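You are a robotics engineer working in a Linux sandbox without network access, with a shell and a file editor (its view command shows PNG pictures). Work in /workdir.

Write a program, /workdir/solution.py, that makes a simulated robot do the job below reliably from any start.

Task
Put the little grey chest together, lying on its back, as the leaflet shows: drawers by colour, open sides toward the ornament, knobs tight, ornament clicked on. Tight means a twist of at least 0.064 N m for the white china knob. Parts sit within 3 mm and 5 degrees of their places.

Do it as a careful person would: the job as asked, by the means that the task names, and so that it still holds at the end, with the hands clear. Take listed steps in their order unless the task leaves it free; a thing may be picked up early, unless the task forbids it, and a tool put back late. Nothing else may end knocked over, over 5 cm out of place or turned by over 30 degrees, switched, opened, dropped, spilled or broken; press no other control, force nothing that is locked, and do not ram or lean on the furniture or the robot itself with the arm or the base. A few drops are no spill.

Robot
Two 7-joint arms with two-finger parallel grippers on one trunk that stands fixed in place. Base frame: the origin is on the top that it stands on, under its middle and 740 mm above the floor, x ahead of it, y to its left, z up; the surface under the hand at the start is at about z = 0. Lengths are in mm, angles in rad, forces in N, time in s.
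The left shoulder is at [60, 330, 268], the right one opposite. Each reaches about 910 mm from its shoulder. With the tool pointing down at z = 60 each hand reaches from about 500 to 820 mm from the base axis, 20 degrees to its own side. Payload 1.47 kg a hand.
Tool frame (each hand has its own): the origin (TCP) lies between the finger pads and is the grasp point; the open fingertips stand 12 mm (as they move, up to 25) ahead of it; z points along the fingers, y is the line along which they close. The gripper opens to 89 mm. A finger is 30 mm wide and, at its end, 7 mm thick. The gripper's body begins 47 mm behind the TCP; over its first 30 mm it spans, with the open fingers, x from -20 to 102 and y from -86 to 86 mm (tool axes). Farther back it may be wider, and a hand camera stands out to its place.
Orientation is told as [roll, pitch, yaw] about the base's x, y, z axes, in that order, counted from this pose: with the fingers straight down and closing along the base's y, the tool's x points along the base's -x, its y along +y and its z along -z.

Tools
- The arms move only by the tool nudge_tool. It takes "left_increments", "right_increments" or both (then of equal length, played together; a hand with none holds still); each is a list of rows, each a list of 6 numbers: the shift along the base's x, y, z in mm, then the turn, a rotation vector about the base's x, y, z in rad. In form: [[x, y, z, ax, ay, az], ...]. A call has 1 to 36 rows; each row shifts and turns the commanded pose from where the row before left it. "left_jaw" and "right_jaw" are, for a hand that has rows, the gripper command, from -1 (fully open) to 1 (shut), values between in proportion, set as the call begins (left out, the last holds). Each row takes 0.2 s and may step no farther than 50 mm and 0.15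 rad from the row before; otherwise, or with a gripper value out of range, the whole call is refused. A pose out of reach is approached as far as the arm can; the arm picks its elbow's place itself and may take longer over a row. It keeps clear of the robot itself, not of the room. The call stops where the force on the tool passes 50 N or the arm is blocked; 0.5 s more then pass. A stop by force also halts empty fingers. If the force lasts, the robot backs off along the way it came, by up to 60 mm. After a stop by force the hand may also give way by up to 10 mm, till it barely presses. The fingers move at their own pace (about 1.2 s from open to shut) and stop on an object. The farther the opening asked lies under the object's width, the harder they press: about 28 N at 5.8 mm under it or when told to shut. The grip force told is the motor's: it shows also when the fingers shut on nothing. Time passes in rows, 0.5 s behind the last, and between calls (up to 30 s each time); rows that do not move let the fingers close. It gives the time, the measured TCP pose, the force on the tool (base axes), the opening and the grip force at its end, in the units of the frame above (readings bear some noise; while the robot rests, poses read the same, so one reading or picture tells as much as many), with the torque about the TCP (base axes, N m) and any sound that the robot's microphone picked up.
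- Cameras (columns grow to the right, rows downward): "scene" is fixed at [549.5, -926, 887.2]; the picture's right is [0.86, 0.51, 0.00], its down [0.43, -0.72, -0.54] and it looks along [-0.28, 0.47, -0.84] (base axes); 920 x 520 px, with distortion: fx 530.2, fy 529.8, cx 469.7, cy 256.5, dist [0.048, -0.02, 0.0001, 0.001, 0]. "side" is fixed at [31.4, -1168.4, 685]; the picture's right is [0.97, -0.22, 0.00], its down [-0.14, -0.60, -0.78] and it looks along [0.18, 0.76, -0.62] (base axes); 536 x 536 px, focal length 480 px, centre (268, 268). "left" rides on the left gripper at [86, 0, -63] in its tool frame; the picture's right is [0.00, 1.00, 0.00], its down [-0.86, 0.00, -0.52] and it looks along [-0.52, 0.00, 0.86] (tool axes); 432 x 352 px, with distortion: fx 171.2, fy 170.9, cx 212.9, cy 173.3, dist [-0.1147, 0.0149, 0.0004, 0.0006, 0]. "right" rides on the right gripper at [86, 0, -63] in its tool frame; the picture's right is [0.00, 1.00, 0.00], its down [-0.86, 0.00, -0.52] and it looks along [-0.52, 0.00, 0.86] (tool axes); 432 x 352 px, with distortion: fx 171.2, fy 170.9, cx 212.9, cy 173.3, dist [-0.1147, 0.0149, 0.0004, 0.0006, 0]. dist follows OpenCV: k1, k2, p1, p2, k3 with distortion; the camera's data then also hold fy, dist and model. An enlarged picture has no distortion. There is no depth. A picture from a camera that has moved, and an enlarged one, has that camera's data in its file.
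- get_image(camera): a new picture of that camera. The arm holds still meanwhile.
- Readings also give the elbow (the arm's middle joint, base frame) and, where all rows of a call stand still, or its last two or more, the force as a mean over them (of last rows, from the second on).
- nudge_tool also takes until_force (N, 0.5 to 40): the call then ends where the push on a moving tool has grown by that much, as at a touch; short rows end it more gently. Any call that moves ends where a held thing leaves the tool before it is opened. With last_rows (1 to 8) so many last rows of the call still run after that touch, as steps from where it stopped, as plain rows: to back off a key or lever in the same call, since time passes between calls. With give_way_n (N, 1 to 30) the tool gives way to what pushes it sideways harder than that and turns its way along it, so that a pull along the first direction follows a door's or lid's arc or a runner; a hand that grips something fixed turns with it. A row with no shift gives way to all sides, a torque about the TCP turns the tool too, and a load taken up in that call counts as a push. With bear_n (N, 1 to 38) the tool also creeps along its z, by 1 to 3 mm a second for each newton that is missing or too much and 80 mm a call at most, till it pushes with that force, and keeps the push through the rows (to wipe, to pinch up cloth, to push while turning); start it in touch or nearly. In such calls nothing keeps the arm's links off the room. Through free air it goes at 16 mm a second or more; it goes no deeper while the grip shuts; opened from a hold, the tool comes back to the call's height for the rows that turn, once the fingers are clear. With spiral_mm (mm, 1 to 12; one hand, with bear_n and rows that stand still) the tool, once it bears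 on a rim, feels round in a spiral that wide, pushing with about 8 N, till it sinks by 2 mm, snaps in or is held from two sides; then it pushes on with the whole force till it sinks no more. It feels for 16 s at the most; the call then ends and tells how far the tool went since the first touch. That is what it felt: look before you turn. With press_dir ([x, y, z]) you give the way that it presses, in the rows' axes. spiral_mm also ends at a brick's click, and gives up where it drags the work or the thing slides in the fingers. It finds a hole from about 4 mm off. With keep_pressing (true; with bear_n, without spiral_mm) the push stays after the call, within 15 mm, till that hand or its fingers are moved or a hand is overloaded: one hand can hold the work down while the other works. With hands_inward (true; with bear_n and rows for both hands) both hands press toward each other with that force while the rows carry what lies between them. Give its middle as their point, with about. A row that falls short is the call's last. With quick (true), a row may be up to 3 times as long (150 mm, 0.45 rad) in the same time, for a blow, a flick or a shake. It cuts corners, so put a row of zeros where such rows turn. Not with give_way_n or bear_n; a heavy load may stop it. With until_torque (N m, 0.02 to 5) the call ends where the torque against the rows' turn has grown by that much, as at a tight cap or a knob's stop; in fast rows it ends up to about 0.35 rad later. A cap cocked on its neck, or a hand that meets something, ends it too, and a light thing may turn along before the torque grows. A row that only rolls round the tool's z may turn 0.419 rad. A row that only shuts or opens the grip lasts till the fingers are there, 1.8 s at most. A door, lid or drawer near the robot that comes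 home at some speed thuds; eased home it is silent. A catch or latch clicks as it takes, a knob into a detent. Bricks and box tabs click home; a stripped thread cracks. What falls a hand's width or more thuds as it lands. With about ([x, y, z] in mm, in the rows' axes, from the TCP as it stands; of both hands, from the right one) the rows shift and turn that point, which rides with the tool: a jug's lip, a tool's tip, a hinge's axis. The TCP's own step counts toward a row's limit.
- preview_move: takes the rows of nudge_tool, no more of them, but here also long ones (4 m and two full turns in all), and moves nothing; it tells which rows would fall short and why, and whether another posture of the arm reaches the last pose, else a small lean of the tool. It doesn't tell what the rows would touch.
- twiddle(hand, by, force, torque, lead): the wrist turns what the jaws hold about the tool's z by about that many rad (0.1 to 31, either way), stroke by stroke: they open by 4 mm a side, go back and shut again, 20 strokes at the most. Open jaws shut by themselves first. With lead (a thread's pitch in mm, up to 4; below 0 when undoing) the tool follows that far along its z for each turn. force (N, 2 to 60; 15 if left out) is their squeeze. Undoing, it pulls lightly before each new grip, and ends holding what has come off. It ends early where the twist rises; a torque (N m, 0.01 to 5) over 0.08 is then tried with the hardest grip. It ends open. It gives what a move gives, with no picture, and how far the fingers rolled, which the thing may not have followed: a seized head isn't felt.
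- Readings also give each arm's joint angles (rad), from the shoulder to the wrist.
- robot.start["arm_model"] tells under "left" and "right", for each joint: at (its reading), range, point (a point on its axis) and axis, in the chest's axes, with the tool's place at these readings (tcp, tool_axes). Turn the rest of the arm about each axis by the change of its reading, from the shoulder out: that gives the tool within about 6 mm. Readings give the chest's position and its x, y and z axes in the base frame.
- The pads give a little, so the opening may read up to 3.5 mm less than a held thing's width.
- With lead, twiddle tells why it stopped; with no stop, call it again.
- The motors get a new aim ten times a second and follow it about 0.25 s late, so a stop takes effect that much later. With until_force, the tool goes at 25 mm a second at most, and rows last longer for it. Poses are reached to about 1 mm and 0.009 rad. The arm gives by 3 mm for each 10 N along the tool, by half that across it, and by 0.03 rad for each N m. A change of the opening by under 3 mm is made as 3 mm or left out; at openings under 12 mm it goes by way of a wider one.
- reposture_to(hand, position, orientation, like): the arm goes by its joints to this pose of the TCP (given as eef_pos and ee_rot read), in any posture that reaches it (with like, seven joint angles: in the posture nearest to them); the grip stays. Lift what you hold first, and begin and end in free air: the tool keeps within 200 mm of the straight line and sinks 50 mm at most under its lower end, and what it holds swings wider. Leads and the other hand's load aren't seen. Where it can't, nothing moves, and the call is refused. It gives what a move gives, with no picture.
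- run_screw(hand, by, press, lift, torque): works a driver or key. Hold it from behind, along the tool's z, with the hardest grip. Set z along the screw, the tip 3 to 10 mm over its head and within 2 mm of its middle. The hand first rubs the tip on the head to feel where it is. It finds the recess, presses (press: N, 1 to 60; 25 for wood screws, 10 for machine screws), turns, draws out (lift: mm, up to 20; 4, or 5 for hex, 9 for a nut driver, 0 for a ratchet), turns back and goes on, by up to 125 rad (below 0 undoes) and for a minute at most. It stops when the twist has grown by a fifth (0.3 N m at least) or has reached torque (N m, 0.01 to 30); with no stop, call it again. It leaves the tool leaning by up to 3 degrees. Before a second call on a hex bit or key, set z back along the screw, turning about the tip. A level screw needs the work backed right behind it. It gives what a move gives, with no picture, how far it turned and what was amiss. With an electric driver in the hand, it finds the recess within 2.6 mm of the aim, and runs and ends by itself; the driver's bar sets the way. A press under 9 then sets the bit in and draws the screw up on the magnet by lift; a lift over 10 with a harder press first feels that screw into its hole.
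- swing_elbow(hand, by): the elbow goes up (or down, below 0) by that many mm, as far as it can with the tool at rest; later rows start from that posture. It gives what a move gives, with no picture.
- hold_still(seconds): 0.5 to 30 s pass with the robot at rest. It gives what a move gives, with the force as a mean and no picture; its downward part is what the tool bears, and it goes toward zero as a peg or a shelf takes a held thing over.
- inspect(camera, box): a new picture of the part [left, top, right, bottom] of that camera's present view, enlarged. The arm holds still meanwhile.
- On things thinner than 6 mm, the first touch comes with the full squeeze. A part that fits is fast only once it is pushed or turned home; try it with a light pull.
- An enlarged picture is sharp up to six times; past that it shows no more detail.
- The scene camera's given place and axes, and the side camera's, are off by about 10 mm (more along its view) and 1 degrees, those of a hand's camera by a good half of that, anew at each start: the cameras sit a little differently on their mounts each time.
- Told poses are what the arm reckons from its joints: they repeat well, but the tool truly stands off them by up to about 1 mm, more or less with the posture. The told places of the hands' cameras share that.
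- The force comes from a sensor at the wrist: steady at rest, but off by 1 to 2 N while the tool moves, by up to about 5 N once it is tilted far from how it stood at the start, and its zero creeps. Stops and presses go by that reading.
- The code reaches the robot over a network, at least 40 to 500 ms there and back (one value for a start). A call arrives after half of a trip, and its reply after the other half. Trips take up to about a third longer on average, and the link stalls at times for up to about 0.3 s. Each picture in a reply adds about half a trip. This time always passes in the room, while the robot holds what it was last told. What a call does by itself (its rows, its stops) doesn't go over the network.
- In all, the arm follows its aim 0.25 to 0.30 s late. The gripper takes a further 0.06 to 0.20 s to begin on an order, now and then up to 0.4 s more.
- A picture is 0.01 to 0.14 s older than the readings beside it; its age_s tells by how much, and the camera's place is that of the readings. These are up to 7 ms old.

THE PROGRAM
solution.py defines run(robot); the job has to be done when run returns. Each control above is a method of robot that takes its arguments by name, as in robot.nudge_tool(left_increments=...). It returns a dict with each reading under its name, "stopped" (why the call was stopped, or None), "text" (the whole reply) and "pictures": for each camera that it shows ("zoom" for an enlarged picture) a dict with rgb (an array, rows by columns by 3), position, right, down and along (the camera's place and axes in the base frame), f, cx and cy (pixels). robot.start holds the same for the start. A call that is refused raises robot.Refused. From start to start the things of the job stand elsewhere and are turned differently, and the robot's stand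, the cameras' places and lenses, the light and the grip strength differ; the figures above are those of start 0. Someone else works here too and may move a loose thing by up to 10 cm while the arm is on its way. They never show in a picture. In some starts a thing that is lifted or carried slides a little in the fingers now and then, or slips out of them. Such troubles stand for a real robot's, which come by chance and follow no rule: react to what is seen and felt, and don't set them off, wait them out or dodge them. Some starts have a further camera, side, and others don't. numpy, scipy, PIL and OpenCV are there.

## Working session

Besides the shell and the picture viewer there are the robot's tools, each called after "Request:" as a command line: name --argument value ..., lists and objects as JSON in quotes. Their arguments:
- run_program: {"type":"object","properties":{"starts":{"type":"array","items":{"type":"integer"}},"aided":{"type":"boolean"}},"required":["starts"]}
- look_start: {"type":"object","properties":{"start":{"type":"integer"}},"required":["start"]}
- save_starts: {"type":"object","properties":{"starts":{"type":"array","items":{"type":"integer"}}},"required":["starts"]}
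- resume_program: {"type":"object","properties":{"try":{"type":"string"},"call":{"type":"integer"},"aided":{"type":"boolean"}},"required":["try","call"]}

Start 0 reads:
clock: 0.0
left_eef_pos: [388.9, -48.7, 303.0]
left_ee_rot: [0.002, 0.0, 0.0]
left_force: [0.0, 0.0, 0.0]
left_ft_torque: [0.0, 0.0, 0.0]
left_width: 88.7
left_gripper_force: 0.0
left_joint angles: [0.764, 0.077, 0.096, 1.735, -0.009, 1.33, -2.279]
left_elbow: [110.0, 275.0, 556.1]
right_eef_pos: [69.3, -730.2, 307.0]
right_ee_rot: [0.0, 0.0, 0.002]
right_force: [0.0, 0.0, 0.0]
right_ft_torque: [0.0, 0.0, 0.0]
right_width: 88.7
right_gripper_force: 0.1
right_joint angles: [-1.536, -0.267, -0.01, 2.091, -0.003, 1.318, 1.595]
right_elbow: [59.0, -302.9, 564.9]
chest position: [-0.1, -0.1, 268.1]
chest axes: [[1.0, 0.0004, 0.0], [-0.0004, 1.0, 0.0], [0.0, 0.0, 1.0]]
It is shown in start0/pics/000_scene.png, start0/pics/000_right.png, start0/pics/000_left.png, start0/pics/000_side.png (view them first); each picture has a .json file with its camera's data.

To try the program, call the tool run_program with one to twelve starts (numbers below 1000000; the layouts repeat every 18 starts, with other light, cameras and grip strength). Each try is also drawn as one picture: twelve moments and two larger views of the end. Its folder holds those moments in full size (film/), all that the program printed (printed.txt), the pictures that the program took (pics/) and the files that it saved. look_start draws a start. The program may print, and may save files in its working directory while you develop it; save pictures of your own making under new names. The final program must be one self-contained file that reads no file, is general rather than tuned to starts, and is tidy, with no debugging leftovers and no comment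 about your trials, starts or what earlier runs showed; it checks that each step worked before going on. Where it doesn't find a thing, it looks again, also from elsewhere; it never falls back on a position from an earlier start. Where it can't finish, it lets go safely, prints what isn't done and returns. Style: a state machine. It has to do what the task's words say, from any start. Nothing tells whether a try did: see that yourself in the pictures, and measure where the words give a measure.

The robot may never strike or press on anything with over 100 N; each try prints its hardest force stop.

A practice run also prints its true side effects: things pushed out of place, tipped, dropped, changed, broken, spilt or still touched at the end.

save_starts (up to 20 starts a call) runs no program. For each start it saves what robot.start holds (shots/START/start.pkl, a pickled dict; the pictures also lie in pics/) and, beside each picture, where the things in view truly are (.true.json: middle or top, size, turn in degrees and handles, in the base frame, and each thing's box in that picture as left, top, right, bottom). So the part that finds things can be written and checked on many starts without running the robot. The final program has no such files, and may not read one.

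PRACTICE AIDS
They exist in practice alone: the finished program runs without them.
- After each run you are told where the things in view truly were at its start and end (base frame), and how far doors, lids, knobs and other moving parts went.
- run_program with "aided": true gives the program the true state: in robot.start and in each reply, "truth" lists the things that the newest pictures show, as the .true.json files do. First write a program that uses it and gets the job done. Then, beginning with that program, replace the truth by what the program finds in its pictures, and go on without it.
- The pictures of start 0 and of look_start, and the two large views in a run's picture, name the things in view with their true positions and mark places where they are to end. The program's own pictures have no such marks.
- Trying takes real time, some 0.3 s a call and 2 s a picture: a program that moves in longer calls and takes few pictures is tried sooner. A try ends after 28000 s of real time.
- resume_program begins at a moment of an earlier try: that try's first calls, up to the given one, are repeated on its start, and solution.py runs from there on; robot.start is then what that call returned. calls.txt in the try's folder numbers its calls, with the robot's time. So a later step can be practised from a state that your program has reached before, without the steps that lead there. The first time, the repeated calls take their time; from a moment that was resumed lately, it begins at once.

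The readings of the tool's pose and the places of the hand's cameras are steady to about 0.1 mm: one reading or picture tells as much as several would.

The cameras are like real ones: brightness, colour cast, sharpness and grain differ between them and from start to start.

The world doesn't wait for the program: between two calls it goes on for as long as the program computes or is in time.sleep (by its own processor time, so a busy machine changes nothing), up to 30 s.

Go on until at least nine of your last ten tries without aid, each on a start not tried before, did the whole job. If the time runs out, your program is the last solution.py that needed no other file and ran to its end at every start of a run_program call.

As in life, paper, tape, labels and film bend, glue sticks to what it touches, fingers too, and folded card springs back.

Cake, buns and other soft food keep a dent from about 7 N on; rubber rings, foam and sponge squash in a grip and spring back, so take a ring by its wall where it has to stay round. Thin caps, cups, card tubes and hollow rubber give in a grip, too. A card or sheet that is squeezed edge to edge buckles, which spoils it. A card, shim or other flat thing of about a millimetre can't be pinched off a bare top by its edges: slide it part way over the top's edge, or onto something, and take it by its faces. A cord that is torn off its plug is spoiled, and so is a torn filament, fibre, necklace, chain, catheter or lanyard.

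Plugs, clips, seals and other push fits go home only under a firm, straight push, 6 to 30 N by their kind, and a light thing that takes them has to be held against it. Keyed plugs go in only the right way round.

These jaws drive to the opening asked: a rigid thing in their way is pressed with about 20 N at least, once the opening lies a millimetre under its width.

```bash
cd /workdir; ls -laR . | head -60; nproc; free -g; python3 -c "import cv2, scipy, numpy; print(cv2.__version__, scipy.__version__, numpy.__version__)"; pip list 2>/dev/null
```

```text
.:
total 16
drwxr-xr-x  4 agent agent 4096 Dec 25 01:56 .
drwxr-xr-x 22 root  root  4096 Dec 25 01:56 ..
drwxr-xr-x  2 agent agent 4096 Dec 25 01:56 pics
drwxr-xr-x  3 agent agent 4096 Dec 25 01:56 start0

./pics:
total 8
drwxr-xr-x 2 agent agent 4096 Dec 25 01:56 .
drwxr-xr-x 4 agent agent 4096 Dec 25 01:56 ..

./start0:
total 12
drwxr-xr-x 3 agent agent 4096 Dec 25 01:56 .
drwxr-xr-x 4 agent agent 4096 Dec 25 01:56 ..
drwxr-xr-x 2 agent agent 4096 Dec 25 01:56 pics

./start0/pics:
total 1476
drwxr-xr-x 2 agent agent   4096 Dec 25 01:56 .
drwxr-xr-x 3 agent agent   4096 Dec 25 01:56 ..
-rw-r--r-- 1 agent agent    270 Jan  1  1970 000_left.json
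-rw-r--r-- 1 agent agent 225326 Jan  1  1970 000_left.png
-rw-r--r-- 1 agent agent    268 Jan  1  1970 000_right.json
-rw-r--r-- 1 agent agent 253003 Jan  1  1970 000_right.png
-rw-r--r-- 1 agent agent    267 Jan  1  1970 000_scene.json
-rw-r--r-- 1 agent agent 617785 Jan  1  1970 000_scene.png
-rw-r--r-- 1 agent agent    193 Jan  1  1970 000_side.json
-rw-r--r-- 1 agent agent 381635 Jan  1  1970 000_side.png
2
               total        used        free      shared  buff/cache   available
Mem:               3           0           3           0           0           3
Swap:              0           0           0
4.12.0 1.16.1 2.3.5
```

View /workdir/start0/pics/000_scene.png

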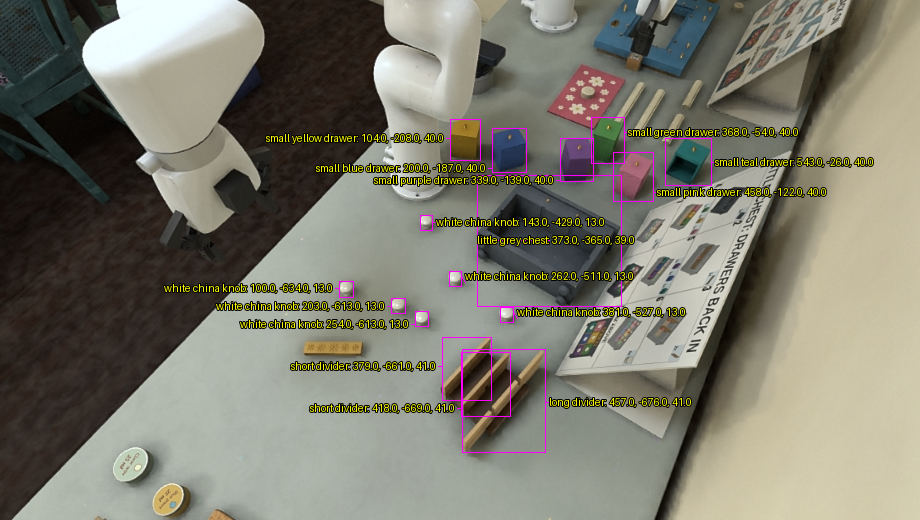

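View /workdir/start0/pics/000_right.png

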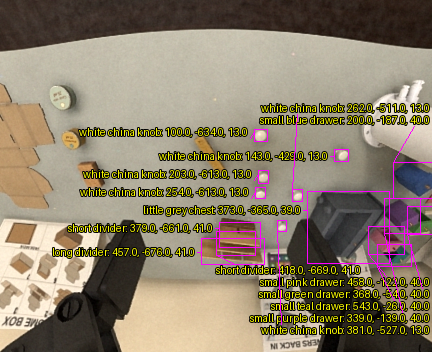

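View /workdir/start0/pics/000_left.png

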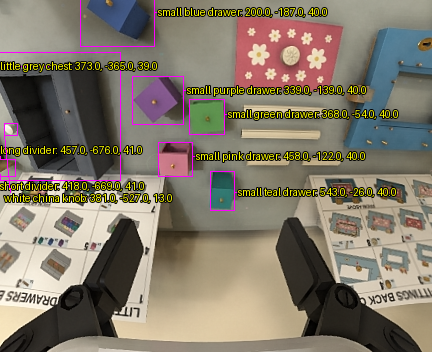

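View /workdir/start0/pics/000_side.png

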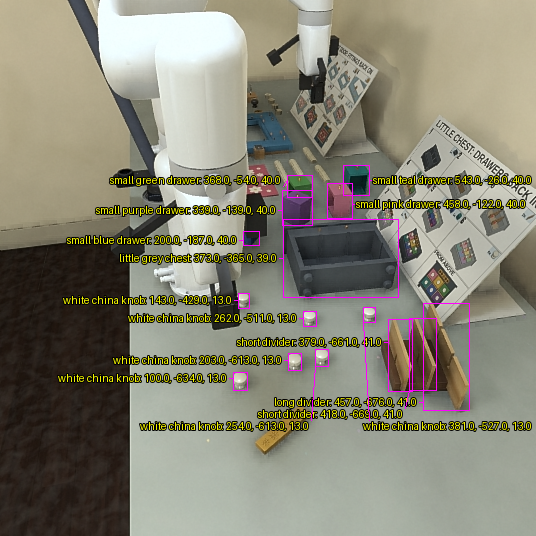

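Request:
save_starts --starts '[0,1,2,3,4,5,6,7,8,9,10,11,12,13,14,15,16,17]'

```text
shots/0: start.pkl, pics/000_scene.true.json, pics/000_right.true.json, pics/000_left.true.json, pics/000_side.true.json
shots/1: start.pkl, pics/000_scene.true.json, pics/000_right.true.json, pics/000_left.true.json, pics/000_side.true.json
shots/2: start.pkl, pics/000_scene.true.json, pics/000_right.true.json, pics/000_left.true.json, pics/000_side.true.json
shots/3: start.pkl, pics/000_scene.true.json, pics/000_right.true.json, pics/000_left.true.json, pics/000_side.true.json
shots/4: start.pkl, pics/000_scene.true.json, pics/000_right.true.json, pics/000_left.true.json, pics/000_side.true.json
shots/5: start.pkl, pics/000_scene.true.json, pics/000_right.true.json, pics/000_left.true.json, pics/000_side.true.json
shots/6: start.pkl, pics/000_scene.true.json, pics/000_right.true.json, pics/000_left.true.json, pics/000_side.true.json
shots/7: start.pkl, pics/000_scene.true.json, pics/000_right.true.json, pics/000_left.true.json, pics/000_side.true.json
shots/8: start.pkl, pics/000_scene.true.json, pics/000_right.true.json, pics/000_left.true.json, pics/000_side.true.json
shots/9: start.pkl, pics/000_scene.true.json, pics/000_right.true.json, pics/000_left.true.json, pics/000_side.true.json
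shots/10: start.pkl, pics/000_scene.true.json, pics/000_right.true.json, pics/000_left.true.json, pics/000_side.true.json
shots/11: start.pkl, pics/000_scene.true.json, pics/000_right.true.json, pics/000_left.true.json, pics/000_side.true.json
shots/12: start.pkl, pics/000_scene.true.json, pics/000_right.true.json, pics/000_left.true.json, pics/000_side.true.json
shots/13: start.pkl, pics/000_scene.true.json, pics/000_right.true.json, pics/000_left.true.json, pics/000_side.true.json
shots/14: start.pkl, pics/000_scene.true.json, pics/000_right.true.json, pics/000_left.true.json, pics/000_side.true.json
shots/15: start.pkl, pics/000_scene.true.json, pics/000_right.true.json, pics/000_left.true.json, pics/000_side.true.json
shots/16: start.pkl, pics/000_scene.true.json, pics/000_right.true.json, pics/000_left.true.json, pics/000_side.true.json
shots/17: start.pkl, pics/000_scene.true.json, pics/000_right.true.json, pics/000_left.true.json, pics/000_side.true.json
```

```bash
cd /workdir; for f in start0/pics/*.json; do echo $f; cat $f; echo; done; ls -R shots | head -40
```

```text
start0/pics/000_left.json
{"position": [303.0, -48.8, 365.8], "right": [-0.0001, 1.0, 0.001], "down": [0.8552, -0.0004, 0.5182], "along": [0.5182, 0.0009, -0.8552], "f": 171.2, "cx": 212.9, "cy": 173.3, "fy": 170.9, "dist": [-0.1147, 0.0149, 0.0004, 0.0006, 0], "model": "radial", "age_s": 0.053}
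start0/pics/000_right.json
{"position": [-17.7, -730.8, 371.5], "right": [-0.0025, 1.0, 0.0], "down": [0.8557, 0.0021, 0.5175], "along": [0.5175, 0.0012, -0.8557], "f": 171.2, "cx": 212.9, "cy": 173.3, "fy": 170.9, "dist": [-0.1147, 0.0149, 0.0004, 0.0006, 0], "model": "radial", "age_s": 0.053}
start0/pics/000_scene.json
{"position": [549.5, -926.0, 887.2], "right": [0.8576, 0.5143, 0.0], "down": [0.4318, -0.72, -0.5433], "along": [-0.2795, 0.4659, -0.8395], "f": 530.2, "cx": 469.7, "cy": 256.5, "fy": 529.8, "dist": [0.048, -0.02, 0.0001, 0.001, 0], "model": "radial", "age_s": 0.036}
start0/pics/000_side.json
{"position": [31.4, -1168.4, 685.0], "right": [0.9746, -0.2241, 0.0], "down": [-0.139, -0.6043, -0.7846], "along": [0.1758, 0.7646, -0.62], "f": 480.1, "cx": 268.0, "cy": 268.0, "age_s": 0.054}
shots:
0
1
10
11
12
13
14
15
16
17
2
3
4
5
6
7
8
9

shots/0:
pics
start.pkl

shots/0/pics:
000_left.json
000_left.png
000_left.true.json
000_right.json
000_right.png
000_right.true.json
000_scene.json
000_scene.png
000_scene.true.json
000_side.json
000_side.png
000_side.true.json

shots/1:
pics
```

```bash
cd /workdir; cat shots/0/pics/000_scene.true.json; echo; python3 -c "
import pickle,numpy as np
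d=pickle.load(open('shots/0/start.pkl','rb'))
for k,v in d.items():
    if k=='pictures':
        for c,p in v.items(): print(c,{a:(b.shape if hasattr(b,'shape') and a=='rgb' else b) for a,b in p.items()})
    else: print(k,v)
"
```

```text
{"time_s": 0.0, "things": [{"name": "little grey chest", "centre": [373.0, -365.0, 39.0], "size": [222.0, 174.0, 78.0], "yaw": -4.0, "tilt": 0, "foot_top_z": [0.0, 78.0], "box": [477, 175, 621, 306]}, {"name": "long divider", "centre": [457.0, -676.0, 41.0], "size": [191.0, 6.0, 66.0], "yaw": -101.0, "tilt": 0, "foot_top_z": [8.0, 74.0], "box": [462, 349, 545, 452]}, {"name": "short divider", "centre": [379.0, -661.0, 41.0], "size": [111.0, 6.0, 66.0], "yaw": -101.0, "tilt": 0, "foot_top_z": [8.0, 74.0], "box": [442, 337, 491, 400]}, {"name": "short divider", "centre": [418.0, -669.0, 41.0], "size": [111.0, 6.0, 66.0], "yaw": -101.0, "tilt": 0, "foot_top_z": [8.0, 74.0], "box": [461, 352, 510, 416]}, {"name": "small pink drawer", "centre": [458.0, -122.0, 40.0], "size": [57.0, 49.0, 79.0], "yaw": 87.0, "tilt": 0, "foot_top_z": [0.0, 79.0], "box": [613, 152, 653, 201]}, {"name": "small yellow drawer", "centre": [104.0, -208.0, 40.0], "size": [57.0, 49.0, 79.0], "yaw": 21.0, "tilt": 0, "foot_top_z": [0.0, 79.0], "box": [450, 119, 480, 160]}, {"name": "small green drawer", "centre": [368.0, -54.0, 40.0], "size": [57.0, 49.0, 79.0], "yaw": 95.0, "tilt": 0, "foot_top_z": [0.0, 79.0], "box": [591, 117, 624, 163]}, {"name": "small teal drawer", "centre": [543.0, -26.0, 40.0], "size": [57.0, 49.0, 79.0], "yaw": 175.0, "tilt": 0, "foot_top_z": [0.0, 79.0], "box": [665, 138, 711, 185]}, {"name": "small blue drawer", "centre": [200.0, -187.0, 40.0], "size": [57.0, 49.0, 79.0], "yaw": 50.0, "tilt": 0, "foot_top_z": [0.0, 79.0], "box": [492, 128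, 526, 172]}, {"name": "small purple drawer", "centre": [339.0, -139.0, 40.0], "size": [57.0, 49.0, 79.0], "yaw": -55.0, "tilt": 0, "foot_top_z": [0.0, 79.0], "box": [560, 138, 593, 181]}, {"name": "white china knob", "centre": [143.0, -429.0, 13.0], "size": [24.0, 24.0, 25.0], "yaw": -29.0, "tilt": 0, "foot_top_z": [0.0, 25.0], "box": [420, 215, 432, 230]}, {"name": "white china knob", "centre": [262.0, -511.0, 13.0], "size": [24.0, 24.0, 25.0], "yaw": 70.0, "tilt": 0, "foot_top_z": [0.0, 25.0], "box": [449, 271, 461, 286]}, {"name": "white china knob", "centre": [100.0, -634.0, 13.0], "size": [24.0, 24.0, 25.0], "yaw": 110.0, "tilt": 0, "foot_top_z": [0.0, 25.0], "box": [339, 281, 353, 297]}, {"name": "white china knob", "centre": [381.0, -527.0, 13.0], "size": [24.0, 24.0, 25.0], "yaw": -53.0, "tilt": 0, "foot_top_z": [0.0, 25.0], "box": [500, 307, 513, 322]}, {"name": "white china knob", "centre": [203.0, -613.0, 13.0], "size": [24.0, 24.0, 25.0], "yaw": -53.0, "tilt": 0, "foot_top_z": [0.0, 25.0], "box": [391, 298, 405, 313]}, {"name": "white china knob", "centre": [254.0, -613.0, 13.0], "size": [24.0, 24.0, 25.0], "yaw": -124.0, "tilt": 0, "foot_top_z": [0.0, 25.0], "box": [415, 311, 428, 326]}]}
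stopped None
text clock: 0.0
left_eef_pos: [388.9, -48.7, 303.0]
left_ee_rot: [0.002, 0.0, 0.0]
left_force: [0.0, 0.0, 0.0]
left_ft_torque: [0.0, 0.0, 0.0]
left_width: 88.7
left_gripper_force: 0.0
left_joint angles: [0.764, 0.077, 0.096, 1.735, -0.009, 1.33, -2.279]
left_elbow: [110.0, 275.0, 556.1]
right_eef_pos: [69.3, -730.2, 307.0]
right_ee_rot: [0.0, 0.0, 0.002]
right_force: [0.0, 0.0, 0.0]
right_ft_torque: [0.0, 0.0, 0.0]
right_width: 88.7
right_gripper_force: 0.1
right_joint angles: [-1.536, -0.267, -0.01, 2.091, -0.003, 1.318, 1.595]
right_elbow: [59.0, -302.9, 564.9]
chest position: [-0.1, -0.1, 268.1]
chest axes: [[1.0, 0.0004, 0.0], [-0.0004, 1.0, 0.0], [0.0, 0.0, 1.0]]
clock 0.0
left_eef_pos [388.9, -48.7, 303.0]
left_ee_rot [0.002, 0.0, 0.0]
left_force [0.0, 0.0, 0.0]
left_ft_torque [0.0, 0.0, 0.0]
left_width 88.7
left_gripper_force 0.0
left_joint angles [0.764, 0.077, 0.096, 1.735, -0.009, 1.33, -2.279]
left_elbow [110.0, 275.0, 556.1]
right_eef_pos [69.3, -730.2, 307.0]
right_ee_rot [0.0, 0.0, 0.002]
right_force [0.0, 0.0, 0.0]
right_ft_torque [0.0, 0.0, 0.0]
right_width 88.7
right_gripper_force 0.1
right_joint angles [-1.536, -0.267, -0.01, 2.091, -0.003, 1.318, 1.595]
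right_elbow [59.0, -302.9, 564.9]
chest position [-0.1, -0.1, 268.1]
chest axes [[1.0, 0.0004, 0.0], [-0.0004, 1.0, 0.0], [0.0, 0.0, 1.0]]
scene {'position': array([ 549.5, -926. ,  887.2]), 'right': array([0.8576, 0.5143, 0.    ]), 'down': array([ 0.4318, -0.72  , -0.5433]), 'along': array([-0.2795,  0.4659, -0.8395]), 'f': 530.2, 'cx': 469.7, 'cy': 256.5, 'fy': 529.8, 'dist': array([ 0.048 , -0.02  ,  0.0001,  0.001 ,  0.    ]), 'model': 'radial', 'age_s': 0.036, 'rgb': (520, 920, 3)}
right {'position': array([ -17.7, -730.8,  371.5]), 'right': array([-0.0025,  1.    ,  0.    ]), 'down': array([0.8557, 0.0021, 0.5175]), 'along': array([ 0.5175,  0.0012, -0.8557]), 'f': 171.2, 'cx': 212.9, 'cy': 173.3, 'fy': 170.9, 'dist': array([-0.1147,  0.0149,  0.0004,  0.0006,  0.    ]), 'model': 'radial', 'age_s': 0.053, 'rgb': (352, 432, 3)}
left {'position': array([303. , -48.8, 365.8]), 'right': array([-1.e-04,  1.e+00,  1.e-03]), 'down': array([ 8.552e-01, -4.000e-04,  5.182e-01]), 'along': array([ 0.5182,  0.0009, -0.8552]), 'f': 171.2, 'cx': 212.9, 'cy': 173.3, 'fy': 170.9, 'dist': array([-0.1147,  0.0149,  0.0004,  0.0006,  0.    ]), 'model': 'radial', 'age_s': 0.053, 'rgb': (352, 432, 3)}
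side {'position': array([   31.4, -1168.4,   685. ]), 'right': array([ 0.9746, -0.2241,  0.    ]), 'down': array([-0.139 , -0.6043, -0.7846]), 'along': array([ 0.1758,  0.7646, -0.62  ]), 'f': 480.1, 'cx': 268.0, 'cy': 268.0, 'age_s': 0.054, 'rgb': (536, 536, 3)}
arm_model {'left': {'at': [0.7648, 0.07714, 0.09564, 1.73503, -0.00855, 1.33046, -2.27992], 'range': [[-3.05433, 3.05433], [-2.02458, 2.05949], [-3.05433, 3.05433], [-0.05236, 3.15905], [-3.05433, 3.05433], [-1.65806, 3.10669], [-3.05433, 3.05433]], 'point': [[60.0, 330.0, 0.0], [60.0, 330.0, 0.0], [76.3, 314.4, 292.2], [110.4, 274.7, 288.1], [339.4, 8.5, 281.7], [339.4, 8.5, 281.7], [388.9, -49.0, 184.6]], 'axis': [[0.0, 0.0, -1.0], [0.6924, 0.7215, 0.0], [-0.0556, 0.0533, -0.997], [0.7579, 0.6523, -0.0074], [-0.6322, 0.7372, 0.2386], [0.7593, 0.6508, 0.001], [-0.0003, -0.0011, 1.0]], 'slides': [False, False, False, False, False, False, False], 'tcp': [389.0, -48.9, 34.8], 'tool_axes': [[-1.0, 0.0005, -0.0003], [0.0005, 1.0, 0.0011], [0.0003, 0.0011, -1.0]]}, 'right': {'at': [-1.53624, -0.26704, -0.0103, 2.0909, -0.00332, 1.31755, 1.59471], 'range': [[-3.05433, 3.05433], [-2.02458, 2.05949], [-3.05433, 3.05433], [-0.05236, 3.15905], [-3.05433, 3.05433], [-1.65806, 3.10669], [-3.05433, 3.05433]], 'point': [[60.0, -330.0, 0.0], [60.0, -330.0, 0.0], [57.3, -252.8, 282.7], [58.5, -303.4, 296.5], [67.2, -654.3, 285.7], [67.2, -654.3, 285.7], [69.1, -730.2, 188.7]], 'axis': [[0.0, 0.0, 1.0], [0.9994, 0.0345, 0.0], [-0.0091, 0.2636, 0.9646], [0.9997, 0.0246, 0.0027], [0.0245, -0.9678, -0.2505], [0.9997, 0.0254, -0.0004], [-0.0004, 0.0, -1.0]], 'slides': [False, False, False, False, False, False, False], 'tcp': [69.0, -730.3, 38.9], 'tool_axes': [[-1.0, -0.0016, 0.0004], [-0.0016, 1.0, 0.0], [-0.0004, 0.0, -1.0]]}}
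```

View /workdir/shots/0/pics/000_scene.png

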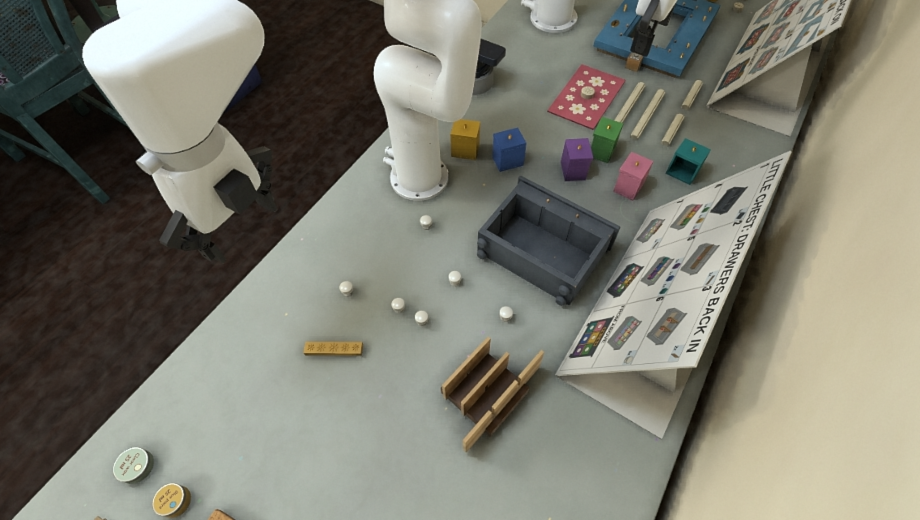

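```bash
cd /workdir; mkdir -p v; python3 -c "
import cv2,numpy as np
for k in range(3):
    ims=[cv2.imread(f'shots/{i}/pics/000_scene.png') for i in range(k*6,k*6+6)]
    print([im.shape for im in ims])
    for i,im in enumerate(ims): cv2.putText(im,str(k*6+i),(10,30),0,1,(0,255,255),2)
    cv2.imwrite(f'v/m{k}.png',np.vstack([np.hstack(ims[j*2:j*2+2]) for j in range(3)]))
"
python3 -c "
import json,pickle
for i in range(18):
    d=pickle.load(open(f'/workdir/shots/{i}/start.pkl','rb'))
    print(i,d['left_eef_pos'],d['right_eef_pos'],d['left_ee_rot'],d['right_ee_rot'],d['chest position'],list(d['pictures']), d['pictures']['scene']['position'])
    T={}
    for c in ['scene','left','right','side']:
        for t in json.load(open(f'/workdir/shots/{i}/pics/000_{c}.true.json'))['things']:
            T[(t['name'],tuple(t['centre']))]=t
    print('   ','; '.join(f\"{t['name'].replace('small ','').replace('white china ','')} {[int(x) for x in t['centre'][:2]]} {int(t['yaw'])}\" for t in T.values()))
    print('   ',set((t['name'].split()[-1],tuple(t['size'])) for t in T.values()))
"
```

```text
[(520, 920, 3), (520, 920, 3), (520, 920, 3), (520, 920, 3), (520, 920, 3), (520, 920, 3)]
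[(520, 920, 3), (520, 920, 3), (520, 920, 3), (520, 920, 3), (520, 920, 3), (520, 920, 3)]
[(520, 920, 3), (520, 920, 3), (520, 920, 3), (520, 920, 3), (520, 920, 3), (520, 920, 3)]
0 [388.9, -48.7, 303.0] [69.3, -730.2, 307.0] [0.002, 0.0, 0.0] [0.0, 0.0, 0.002] [-0.1, -0.1, 268.1] ['scene', 'right', 'left', 'side'] [ 549.5 -926.   887.2]
    little grey chest [373, -365] -4; long divider [457, -676] -101; short divider [379, -661] -101; short divider [418, -669] -101; pink drawer [458, -122] 87; yellow drawer [104, -208] 21; green drawer [368, -54] 95; teal drawer [543, -26] 175; blue drawer [200, -187] 50; purple drawer [339, -139] -55; knob [143, -429] -29; knob [262, -511] 70; knob [100, -634] 110; knob [381, -527] -53; knob [203, -613] -53; knob [254, -613] -124
    {('divider', (111.0, 6.0, 66.0)), ('chest', (222.0, 174.0, 78.0)), ('knob', (24.0, 24.0, 25.0)), ('divider', (191.0, 6.0, 66.0)), ('drawer', (57.0, 49.0, 79.0))}
1 [339.7, 411.8, 351.5] [462.7, 1.6, 323.3] [0.0, 0.0, -0.004] [-0.002, 0.0, 0.0] [-0.0, 0.2, 268.0] ['scene', 'right', 'left', 'side'] [-156.1 -275.5  774.8]
    little grey chest [296, 204] -84; long divider [447, -2] -72; short divider [371, -27] -72; short divider [409, -15] -72; pink drawer [442, 444] -110; yellow drawer [209, 439] -24; green drawer [311, 519] -94; teal drawer [383, 565] -175; blue drawer [175, 532] 6; purple drawer [360, 415] -69; knob [94, 217] -6; knob [47, 109] 45; knob [260, -131] 138; knob [251, 40] -95; knob [195, 51] -119; knob [262, -26] 14
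    {('divider', (111.0, 6.0, 66.0)), ('chest', (222.0, 174.0, 78.0)), ('knob', (24.0, 24.0, 25.0)), ('divider', (191.0, 6.0, 66.0)), ('drawer', (57.0, 49.0, 79.0))}
2 [363.6, 459.9, 365.4] [462.6, 7.6, 371.5] [0.0, 0.0, 0.0] [0.0, 0.0, 0.0] [-0.1, -0.0, 268.0] ['scene', 'right', 'left', 'side'] [ 524.5 -811.3  932.3]
    little grey chest [288, 216] 0; long divider [465, -21] -101; short divider [387, -6] -101; short divider [426, -14] -101; pink drawer [457, 410] 30; yellow drawer [139, 470] -20; green drawer [349, 522] 33; teal drawer [514, 507] -15; blue drawer [249, 533] -107; purple drawer [350, 369] -30; knob [188, 2] -124; knob [135, -19] -145; knob [298, -102] -24; knob [207, 66] -165; knob [310, -26] -98; knob [269, 33] 170
    {('divider', (111.0, 6.0, 66.0)), ('chest', (222.0, 174.0, 78.0)), ('knob', (24.0, 24.0, 25.0)), ('divider', (191.0, 6.0, 66.0)), ('drawer', (57.0, 49.0, 79.0))}
3 [444.5, 461.7, 268.9] [390.1, 33.1, 359.2] [0.002, 0.0, 0.0] [0.0, 0.0, 0.002] [-0.1, 0.1, 268.0] ['scene', 'right', 'left', 'side'] [ 381.8 -760.7 1029.7]
    little grey chest [278, 201] -89; long divider [427, -65] -91; short divider [347, -63] -91; short divider [387, -64] -91; pink drawer [391, 397] -108; yellow drawer [219, 372] -137; green drawer [314, 534] -54; teal drawer [442, 522] 84; blue drawer [141, 477] 159; purple drawer [307, 430] -110; knob [112, 138] 155; knob [216, 46] -72; knob [151, -115] 29; knob [412, 156] -105; knob [270, 24] 4; knob [261, -117] 5
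    {('divider', (111.0, 6.0, 66.0)), ('chest', (222.0, 174.0, 78.0)), ('knob', (24.0, 24.0, 25.0)), ('divider', (191.0, 6.0, 66.0)), ('drawer', (57.0, 49.0, 79.0))}
4 [318.8, -31.7, 373.2] [68.3, -730.5, 291.9] [0.0, 0.0, 0.002] [-0.002, 0.0, 0.0] [-0.1, -0.1, 268.1] ['scene', 'right', 'left', 'side'] [  546.3 -1085.4  1095.2]
    little grey chest [329, -251] -90; long divider [447, -540] -85; short divider [367, -547] -85; short divider [407, -544] -85; pink drawer [431, -93] 88; yellow drawer [113, -218] -45; green drawer [208, -57] -102; teal drawer [331, 43] 128; blue drawer [109, -84] 71; purple drawer [345, -40] -86; knob [185, -365] 172; knob [115, -511] 10; knob [162, -558] 99; knob [302, -396] 131; knob [218, -493] -85; knob [307, -611] -28
    {('divider', (111.0, 6.0, 66.0)), ('chest', (222.0, 174.0, 78.0)), ('knob', (24.0, 24.0, 25.0)), ('divider', (191.0, 6.0, 66.0)), ('drawer', (57.0, 49.0, 79.0))}
5 [379.4, 100.7, 339.8] [421.4, -191.5, 296.9] [-0.002, -0.002, 0.004] [0.0, 0.0, 0.0] [0.3, 0.2, 268.1] ['scene', 'right', 'left', 'side'] [386.3 770.  676.8]
    little grey chest [296, 29] -79; long divider [463, -205] -99; short divider [384, -192] -99; short divider [424, -199] -99; pink drawer [459, 160] -26; yellow drawer [216, 218] -80; green drawer [315, 250] 99; teal drawer [443, 369] 17; blue drawer [215, 330] 166; purple drawer [436, 274] -134; knob [102, -80] -171; knob [177, -236] -93; knob [193, -317] -138; knob [303, -159] -69; knob [240, -184] -68; knob [352, -292] 178
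    {('divider', (111.0, 6.0, 66.0)), ('chest', (222.0, 174.0, 78.0)), ('knob', (24.0, 24.0, 25.0)), ('divider', (191.0, 6.0, 66.0)), ('drawer', (57.0, 49.0, 79.0))}
6 [386.7, -62.4, 314.4] [68.8, -730.4, 374.3] [0.0, 0.0, 0.002] [0.0, 0.0, 0.0] [-0.1, 0.0, 268.0] ['scene', 'right', 'left', 'side'] [   89.9 -1152.8   633.6]
    little grey chest [321, -406] 175; long divider [468, -663] -85; short divider [388, -671] -85; short divider [428, -667] -85; pink drawer [432, -235] -92; yellow drawer [222, -240] 31; green drawer [310, -83] 109; teal drawer [478, -108] 10; blue drawer [107, -173] -64; purple drawer [327, -185] -89; knob [121, -463] -85; knob [168, -641] 35; knob [210, -567] 166; knob [397, -566] 109; knob [276, -570] 78; knob [350, -758] -36
    {('divider', (111.0, 6.0, 66.0)), ('chest', (222.0, 174.0, 78.0)), ('knob', (24.0, 24.0, 25.0)), ('divider', (191.0, 6.0, 66.0)), ('drawer', (57.0, 49.0, 79.0))}
7 [392.0, 360.4, 281.1] [388.2, -46.4, 283.9] [0.0, 0.002, 0.002] [0.0, 0.0, 0.0] [-0.0, -0.2, 268.2] ['scene', 'right', 'left', 'side'] [-173.5 -327.8  924.8]
    little grey chest [359, 128] -47; long divider [453, -156] -102; short divider [375, -140] -102; short divider [414, -148] -102; pink drawer [382, 331] -81; yellow drawer [192, 323] -72; green drawer [357, 436] -14; teal drawer [448, 454] -149; blue drawer [179, 441] 85; purple drawer [276, 346] -14; knob [167, 49] -73; knob [72, -90] -93; knob [118, -143] -100; knob [181, -38] -126; knob [368, -43] -174; knob [305, -95] 68
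    {('divider', (111.0, 6.0, 66.0)), ('chest', (222.0, 174.0, 78.0)), ('knob', (24.0, 24.0, 25.0)), ('divider', (191.0, 6.0, 66.0)), ('drawer', (57.0, 49.0, 79.0))}
8 [462.5, -8.2, 371.9] [68.4, -730.4, 341.5] [0.0, 0.0, -0.002] [0.002, 0.0, 0.002] [0.1, -0.1, 267.9] ['scene', 'right', 'left', 'side'] [  573.2 -1334.5   835.4]
    little grey chest [323, -251] -176; long divider [415, -448] -56; short divider [348, -492] -56; short divider [382, -470] -56; pink drawer [417, -104] -69; yellow drawer [84, -163] -133; green drawer [198, -76] 107; teal drawer [301, 44] -92; blue drawer [165, 37] -11; purple drawer [307, -92] -107; knob [166, -451] -136; knob [131, -536] 53; knob [200, -651] 177; knob [151, -385] -2; knob [272, -402] -77; knob [251, -536] -92
    {('divider', (111.0, 6.0, 66.0)), ('chest', (222.0, 174.0, 78.0)), ('knob', (24.0, 24.0, 25.0)), ('divider', (191.0, 6.0, 66.0)), ('drawer', (57.0, 49.0, 79.0))}
9 [449.8, 108.7, 268.9] [297.3, -653.0, 279.3] [0.0, 0.0, 0.0] [0.0, 0.0, 0.0] [-0.0, 0.1, 268.0] ['scene', 'right', 'left', 'side'] [ 469.8 -839.2  856. ]
    little grey chest [316, -23] -93; long divider [426, -285] -88; short divider [346, -288] -88; short divider [386, -287] -88; pink drawer [404, 156] -89; yellow drawer [113, 78] 53; green drawer [270, 280] -18; teal drawer [459, 279] 67; blue drawer [200, 159] 7; purple drawer [314, 160] -83; knob [240, -209] -140; knob [79, -97] -105; knob [176, -158] 168; knob [335, -172] -4; knob [284, -259] 0; knob [265, -340] -115
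    {('divider', (111.0, 6.0, 66.0)), ('chest', (222.0, 174.0, 78.0)), ('knob', (24.0, 24.0, 25.0)), ('divider', (191.0, 6.0, 66.0)), ('drawer', (57.0, 49.0, 79.0))}
10 [380.8, 89.9, 307.7] [560.4, -339.9, 265.7] [0.0, 0.002, 0.0] [0.0, 0.0, 0.0] [-0.0, 0.1, 268.0] ['scene', 'right', 'left', 'side'] [ 264.3 1034.3  859.3]
    little grey chest [318, 32] -89; long divider [423, -205] -96; short divider [344, -197] -96; short divider [384, -201] -96; pink drawer [428, 203] -84; yellow drawer [121, 143] -125; green drawer [382, 346] -40; teal drawer [533, 303] -11; blue drawer [293, 302] 157; purple drawer [325, 217] -157; knob [90, -46] -140; knob [34, -112] -1; knob [226, -281] -146; knob [181, -59] 103; knob [182, -130] 87; knob [373, -312] -17
    {('divider', (111.0, 6.0, 66.0)), ('chest', (222.0, 174.0, 78.0)), ('knob', (24.0, 24.0, 25.0)), ('divider', (191.0, 6.0, 66.0)), ('drawer', (57.0, 49.0, 79.0))}
11 [369.5, 129.7, 312.7] [343.6, -187.7, 362.5] [0.0, 0.0, 0.0] [0.0, 0.0, 0.0] [-0.1, 0.1, 267.9] ['scene', 'right', 'left', 'side'] [ 568.4 -618.4  773.4]
    little grey chest [320, 79] 178; long divider [425, -235] -90; short divider [345, -235] -90; short divider [385, -235] -90; pink drawer [447, 225] -153; yellow drawer [147, 208] -123; green drawer [346, 309] 96; teal drawer [456, 364] -155; blue drawer [227, 303] 127; purple drawer [279, 214] -88; knob [192, -175] -141; knob [181, -244] -103; knob [222, -323] -145; knob [195, -120] -135; knob [365, -105] -156; knob [341, -380] -166
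    {('divider', (111.0, 6.0, 66.0)), ('chest', (222.0, 174.0, 78.0)), ('knob', (24.0, 24.0, 25.0)), ('divider', (191.0, 6.0, 66.0)), ('drawer', (57.0, 49.0, 79.0))}
12 [391.9, 247.0, 290.8] [387.0, -61.5, 277.4] [0.0, -0.004, 0.003] [0.0, 0.0, -0.002] [-0.1, -0.1, 268.0] ['scene', 'right', 'left', 'side'] [ 251.5 -587.3  762. ]
    little grey chest [356, 101] -92; long divider [421, -147] -69; short divider [346, -175] -69; short divider [384, -161] -69; pink drawer [405, 292] 68; yellow drawer [191, 297] 162; green drawer [338, 436] -80; teal drawer [435, 413] -66; blue drawer [213, 379] 15; purple drawer [302, 276] -95; knob [198, -8] 77; knob [187, -100] -68; knob [83, -35] -101; knob [196, 83] -174; knob [206, -54] -96; knob [279, -205] -84
    {('divider', (111.0, 6.0, 66.0)), ('chest', (222.0, 174.0, 78.0)), ('knob', (24.0, 24.0, 25.0)), ('divider', (191.0, 6.0, 66.0)), ('drawer', (57.0, 49.0, 79.0))}
13 [386.9, -60.7, 320.3] [68.2, -730.4, 314.0] [-0.002, 0.0, 0.0] [0.0, 0.0, 0.0] [-0.0, 0.0, 267.9] ['scene', 'right', 'left', 'side'] [  578.5 -1028.9   626.9]
    little grey chest [270, -244] -90; long divider [425, -529] -88; short divider [345, -531] -88; short divider [385, -530] -88; pink drawer [427, -81] -52; yellow drawer [124, 16] 68; green drawer [308, 5] -163; teal drawer [428, 59] -167; blue drawer [117, -88] -96; purple drawer [325, -81] -75; knob [147, -386] 160; knob [61, -426] 157; knob [154, -597] -15; knob [263, -431] -119; knob [242, -494] 139; knob [220, -560] 163
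    {('divider', (111.0, 6.0, 66.0)), ('chest', (222.0, 174.0, 78.0)), ('knob', (24.0, 24.0, 25.0)), ('divider', (191.0, 6.0, 66.0)), ('drawer', (57.0, 49.0, 79.0))}
14 [432.8, 472.7, 269.6] [457.9, 69.0, 271.1] [0.0, 0.0, 0.0] [0.0, 0.0, 0.0] [-0.1, -0.2, 267.9] ['scene', 'right', 'left', 'side'] [ -68.5 -205.4  906.8]
    little grey chest [335, 218] -92; long divider [422, -6] -82; short divider [343, -18] -82; short divider [382, -12] -82; pink drawer [416, 387] 46; yellow drawer [221, 418] 105; green drawer [322, 505] -118; teal drawer [449, 507] -99; blue drawer [125, 417] 144; purple drawer [327, 385] -79; knob [183, 141] 73; knob [135, 1] 145; knob [285, -122] -66; knob [283, 68] -95; knob [212, 88] -85; knob [200, -45] -64
    {('divider', (111.0, 6.0, 66.0)), ('chest', (222.0, 174.0, 78.0)), ('knob', (24.0, 24.0, 25.0)), ('divider', (191.0, 6.0, 66.0)), ('drawer', (57.0, 49.0, 79.0))}
15 [461.4, -33.6, 243.4] [443.3, -495.3, 368.4] [0.0, 0.0, 0.0] [0.002, 0.0, 0.0] [0.0, 0.2, 268.0] ['scene', 'right', 'left', 'side'] [369.9 604.8 706.1]
    little grey chest [306, -59] 4; long divider [425, -373] -89; short divider [345, -374] -89; short divider [385, -373] -89; pink drawer [376, 131] -81; yellow drawer [135, 26] -64; green drawer [270, 224] -13; teal drawer [524, 227] -40; blue drawer [93, 170] 161; purple drawer [240, 116] 51; knob [155, -145] -49; knob [221, -274] 97; knob [218, -331] 155; knob [303, -185] 55; knob [263, -256] 84; knob [228, -380] -116
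    {('divider', (111.0, 6.0, 66.0)), ('chest', (222.0, 174.0, 78.0)), ('knob', (24.0, 24.0, 25.0)), ('divider', (191.0, 6.0, 66.0)), ('drawer', (57.0, 49.0, 79.0))}
16 [318.5, -37.5, 373.8] [68.6, -730.5, 312.0] [0.0, 0.0, 0.002] [0.0, 0.0, -0.001] [0.0, -0.1, 268.0] ['scene', 'right', 'left', 'side'] [ 590.8 -807.6  849.4]
    little grey chest [351, -273] 78; long divider [427, -592] -103; short divider [349, -574] -103; short divider [388, -583] -103; pink drawer [441, -71] -113; yellow drawer [42, -118] 121; green drawer [249, -74] -8; teal drawer [371, 32] -140; blue drawer [147, -51] -77; purple drawer [334, -62] -115; knob [161, -391] 17; knob [152, -453] 0; knob [215, -443] -175; knob [202, -313] -115; knob [221, -508] -94; knob [152, -548] -107
    {('divider', (111.0, 6.0, 66.0)), ('chest', (222.0, 174.0, 78.0)), ('knob', (24.0, 24.0, 25.0)), ('divider', (191.0, 6.0, 66.0)), ('drawer', (57.0, 49.0, 79.0))}
17 [366.4, 139.7, 312.1] [367.7, -134.4, 331.1] [0.0, 0.0, 0.002] [0.0, 0.0, 0.002] [-0.0, -0.0, 268.0] ['scene', 'right', 'left', 'side'] [510.4 680.3 745.8]
    little grey chest [388, 43] 172; long divider [454, -228] -87; short divider [374, -233] -87; short divider [414, -231] -87; pink drawer [459, 203] 152; yellow drawer [168, 137] -115; green drawer [294, 345] -179; teal drawer [492, 365] 68; blue drawer [204, 284] 165; purple drawer [362, 246] -29; knob [280, -99] 58; knob [162, -38] 96; knob [99, -166] -87; knob [221, -8] 74; knob [193, -179] -123; knob [295, -226] 82
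    {('divider', (111.0, 6.0, 66.0)), ('chest', (222.0, 174.0, 78.0)), ('knob', (24.0, 24.0, 25.0)), ('divider', (191.0, 6.0, 66.0)), ('drawer', (57.0, 49.0, 79.0))}
```

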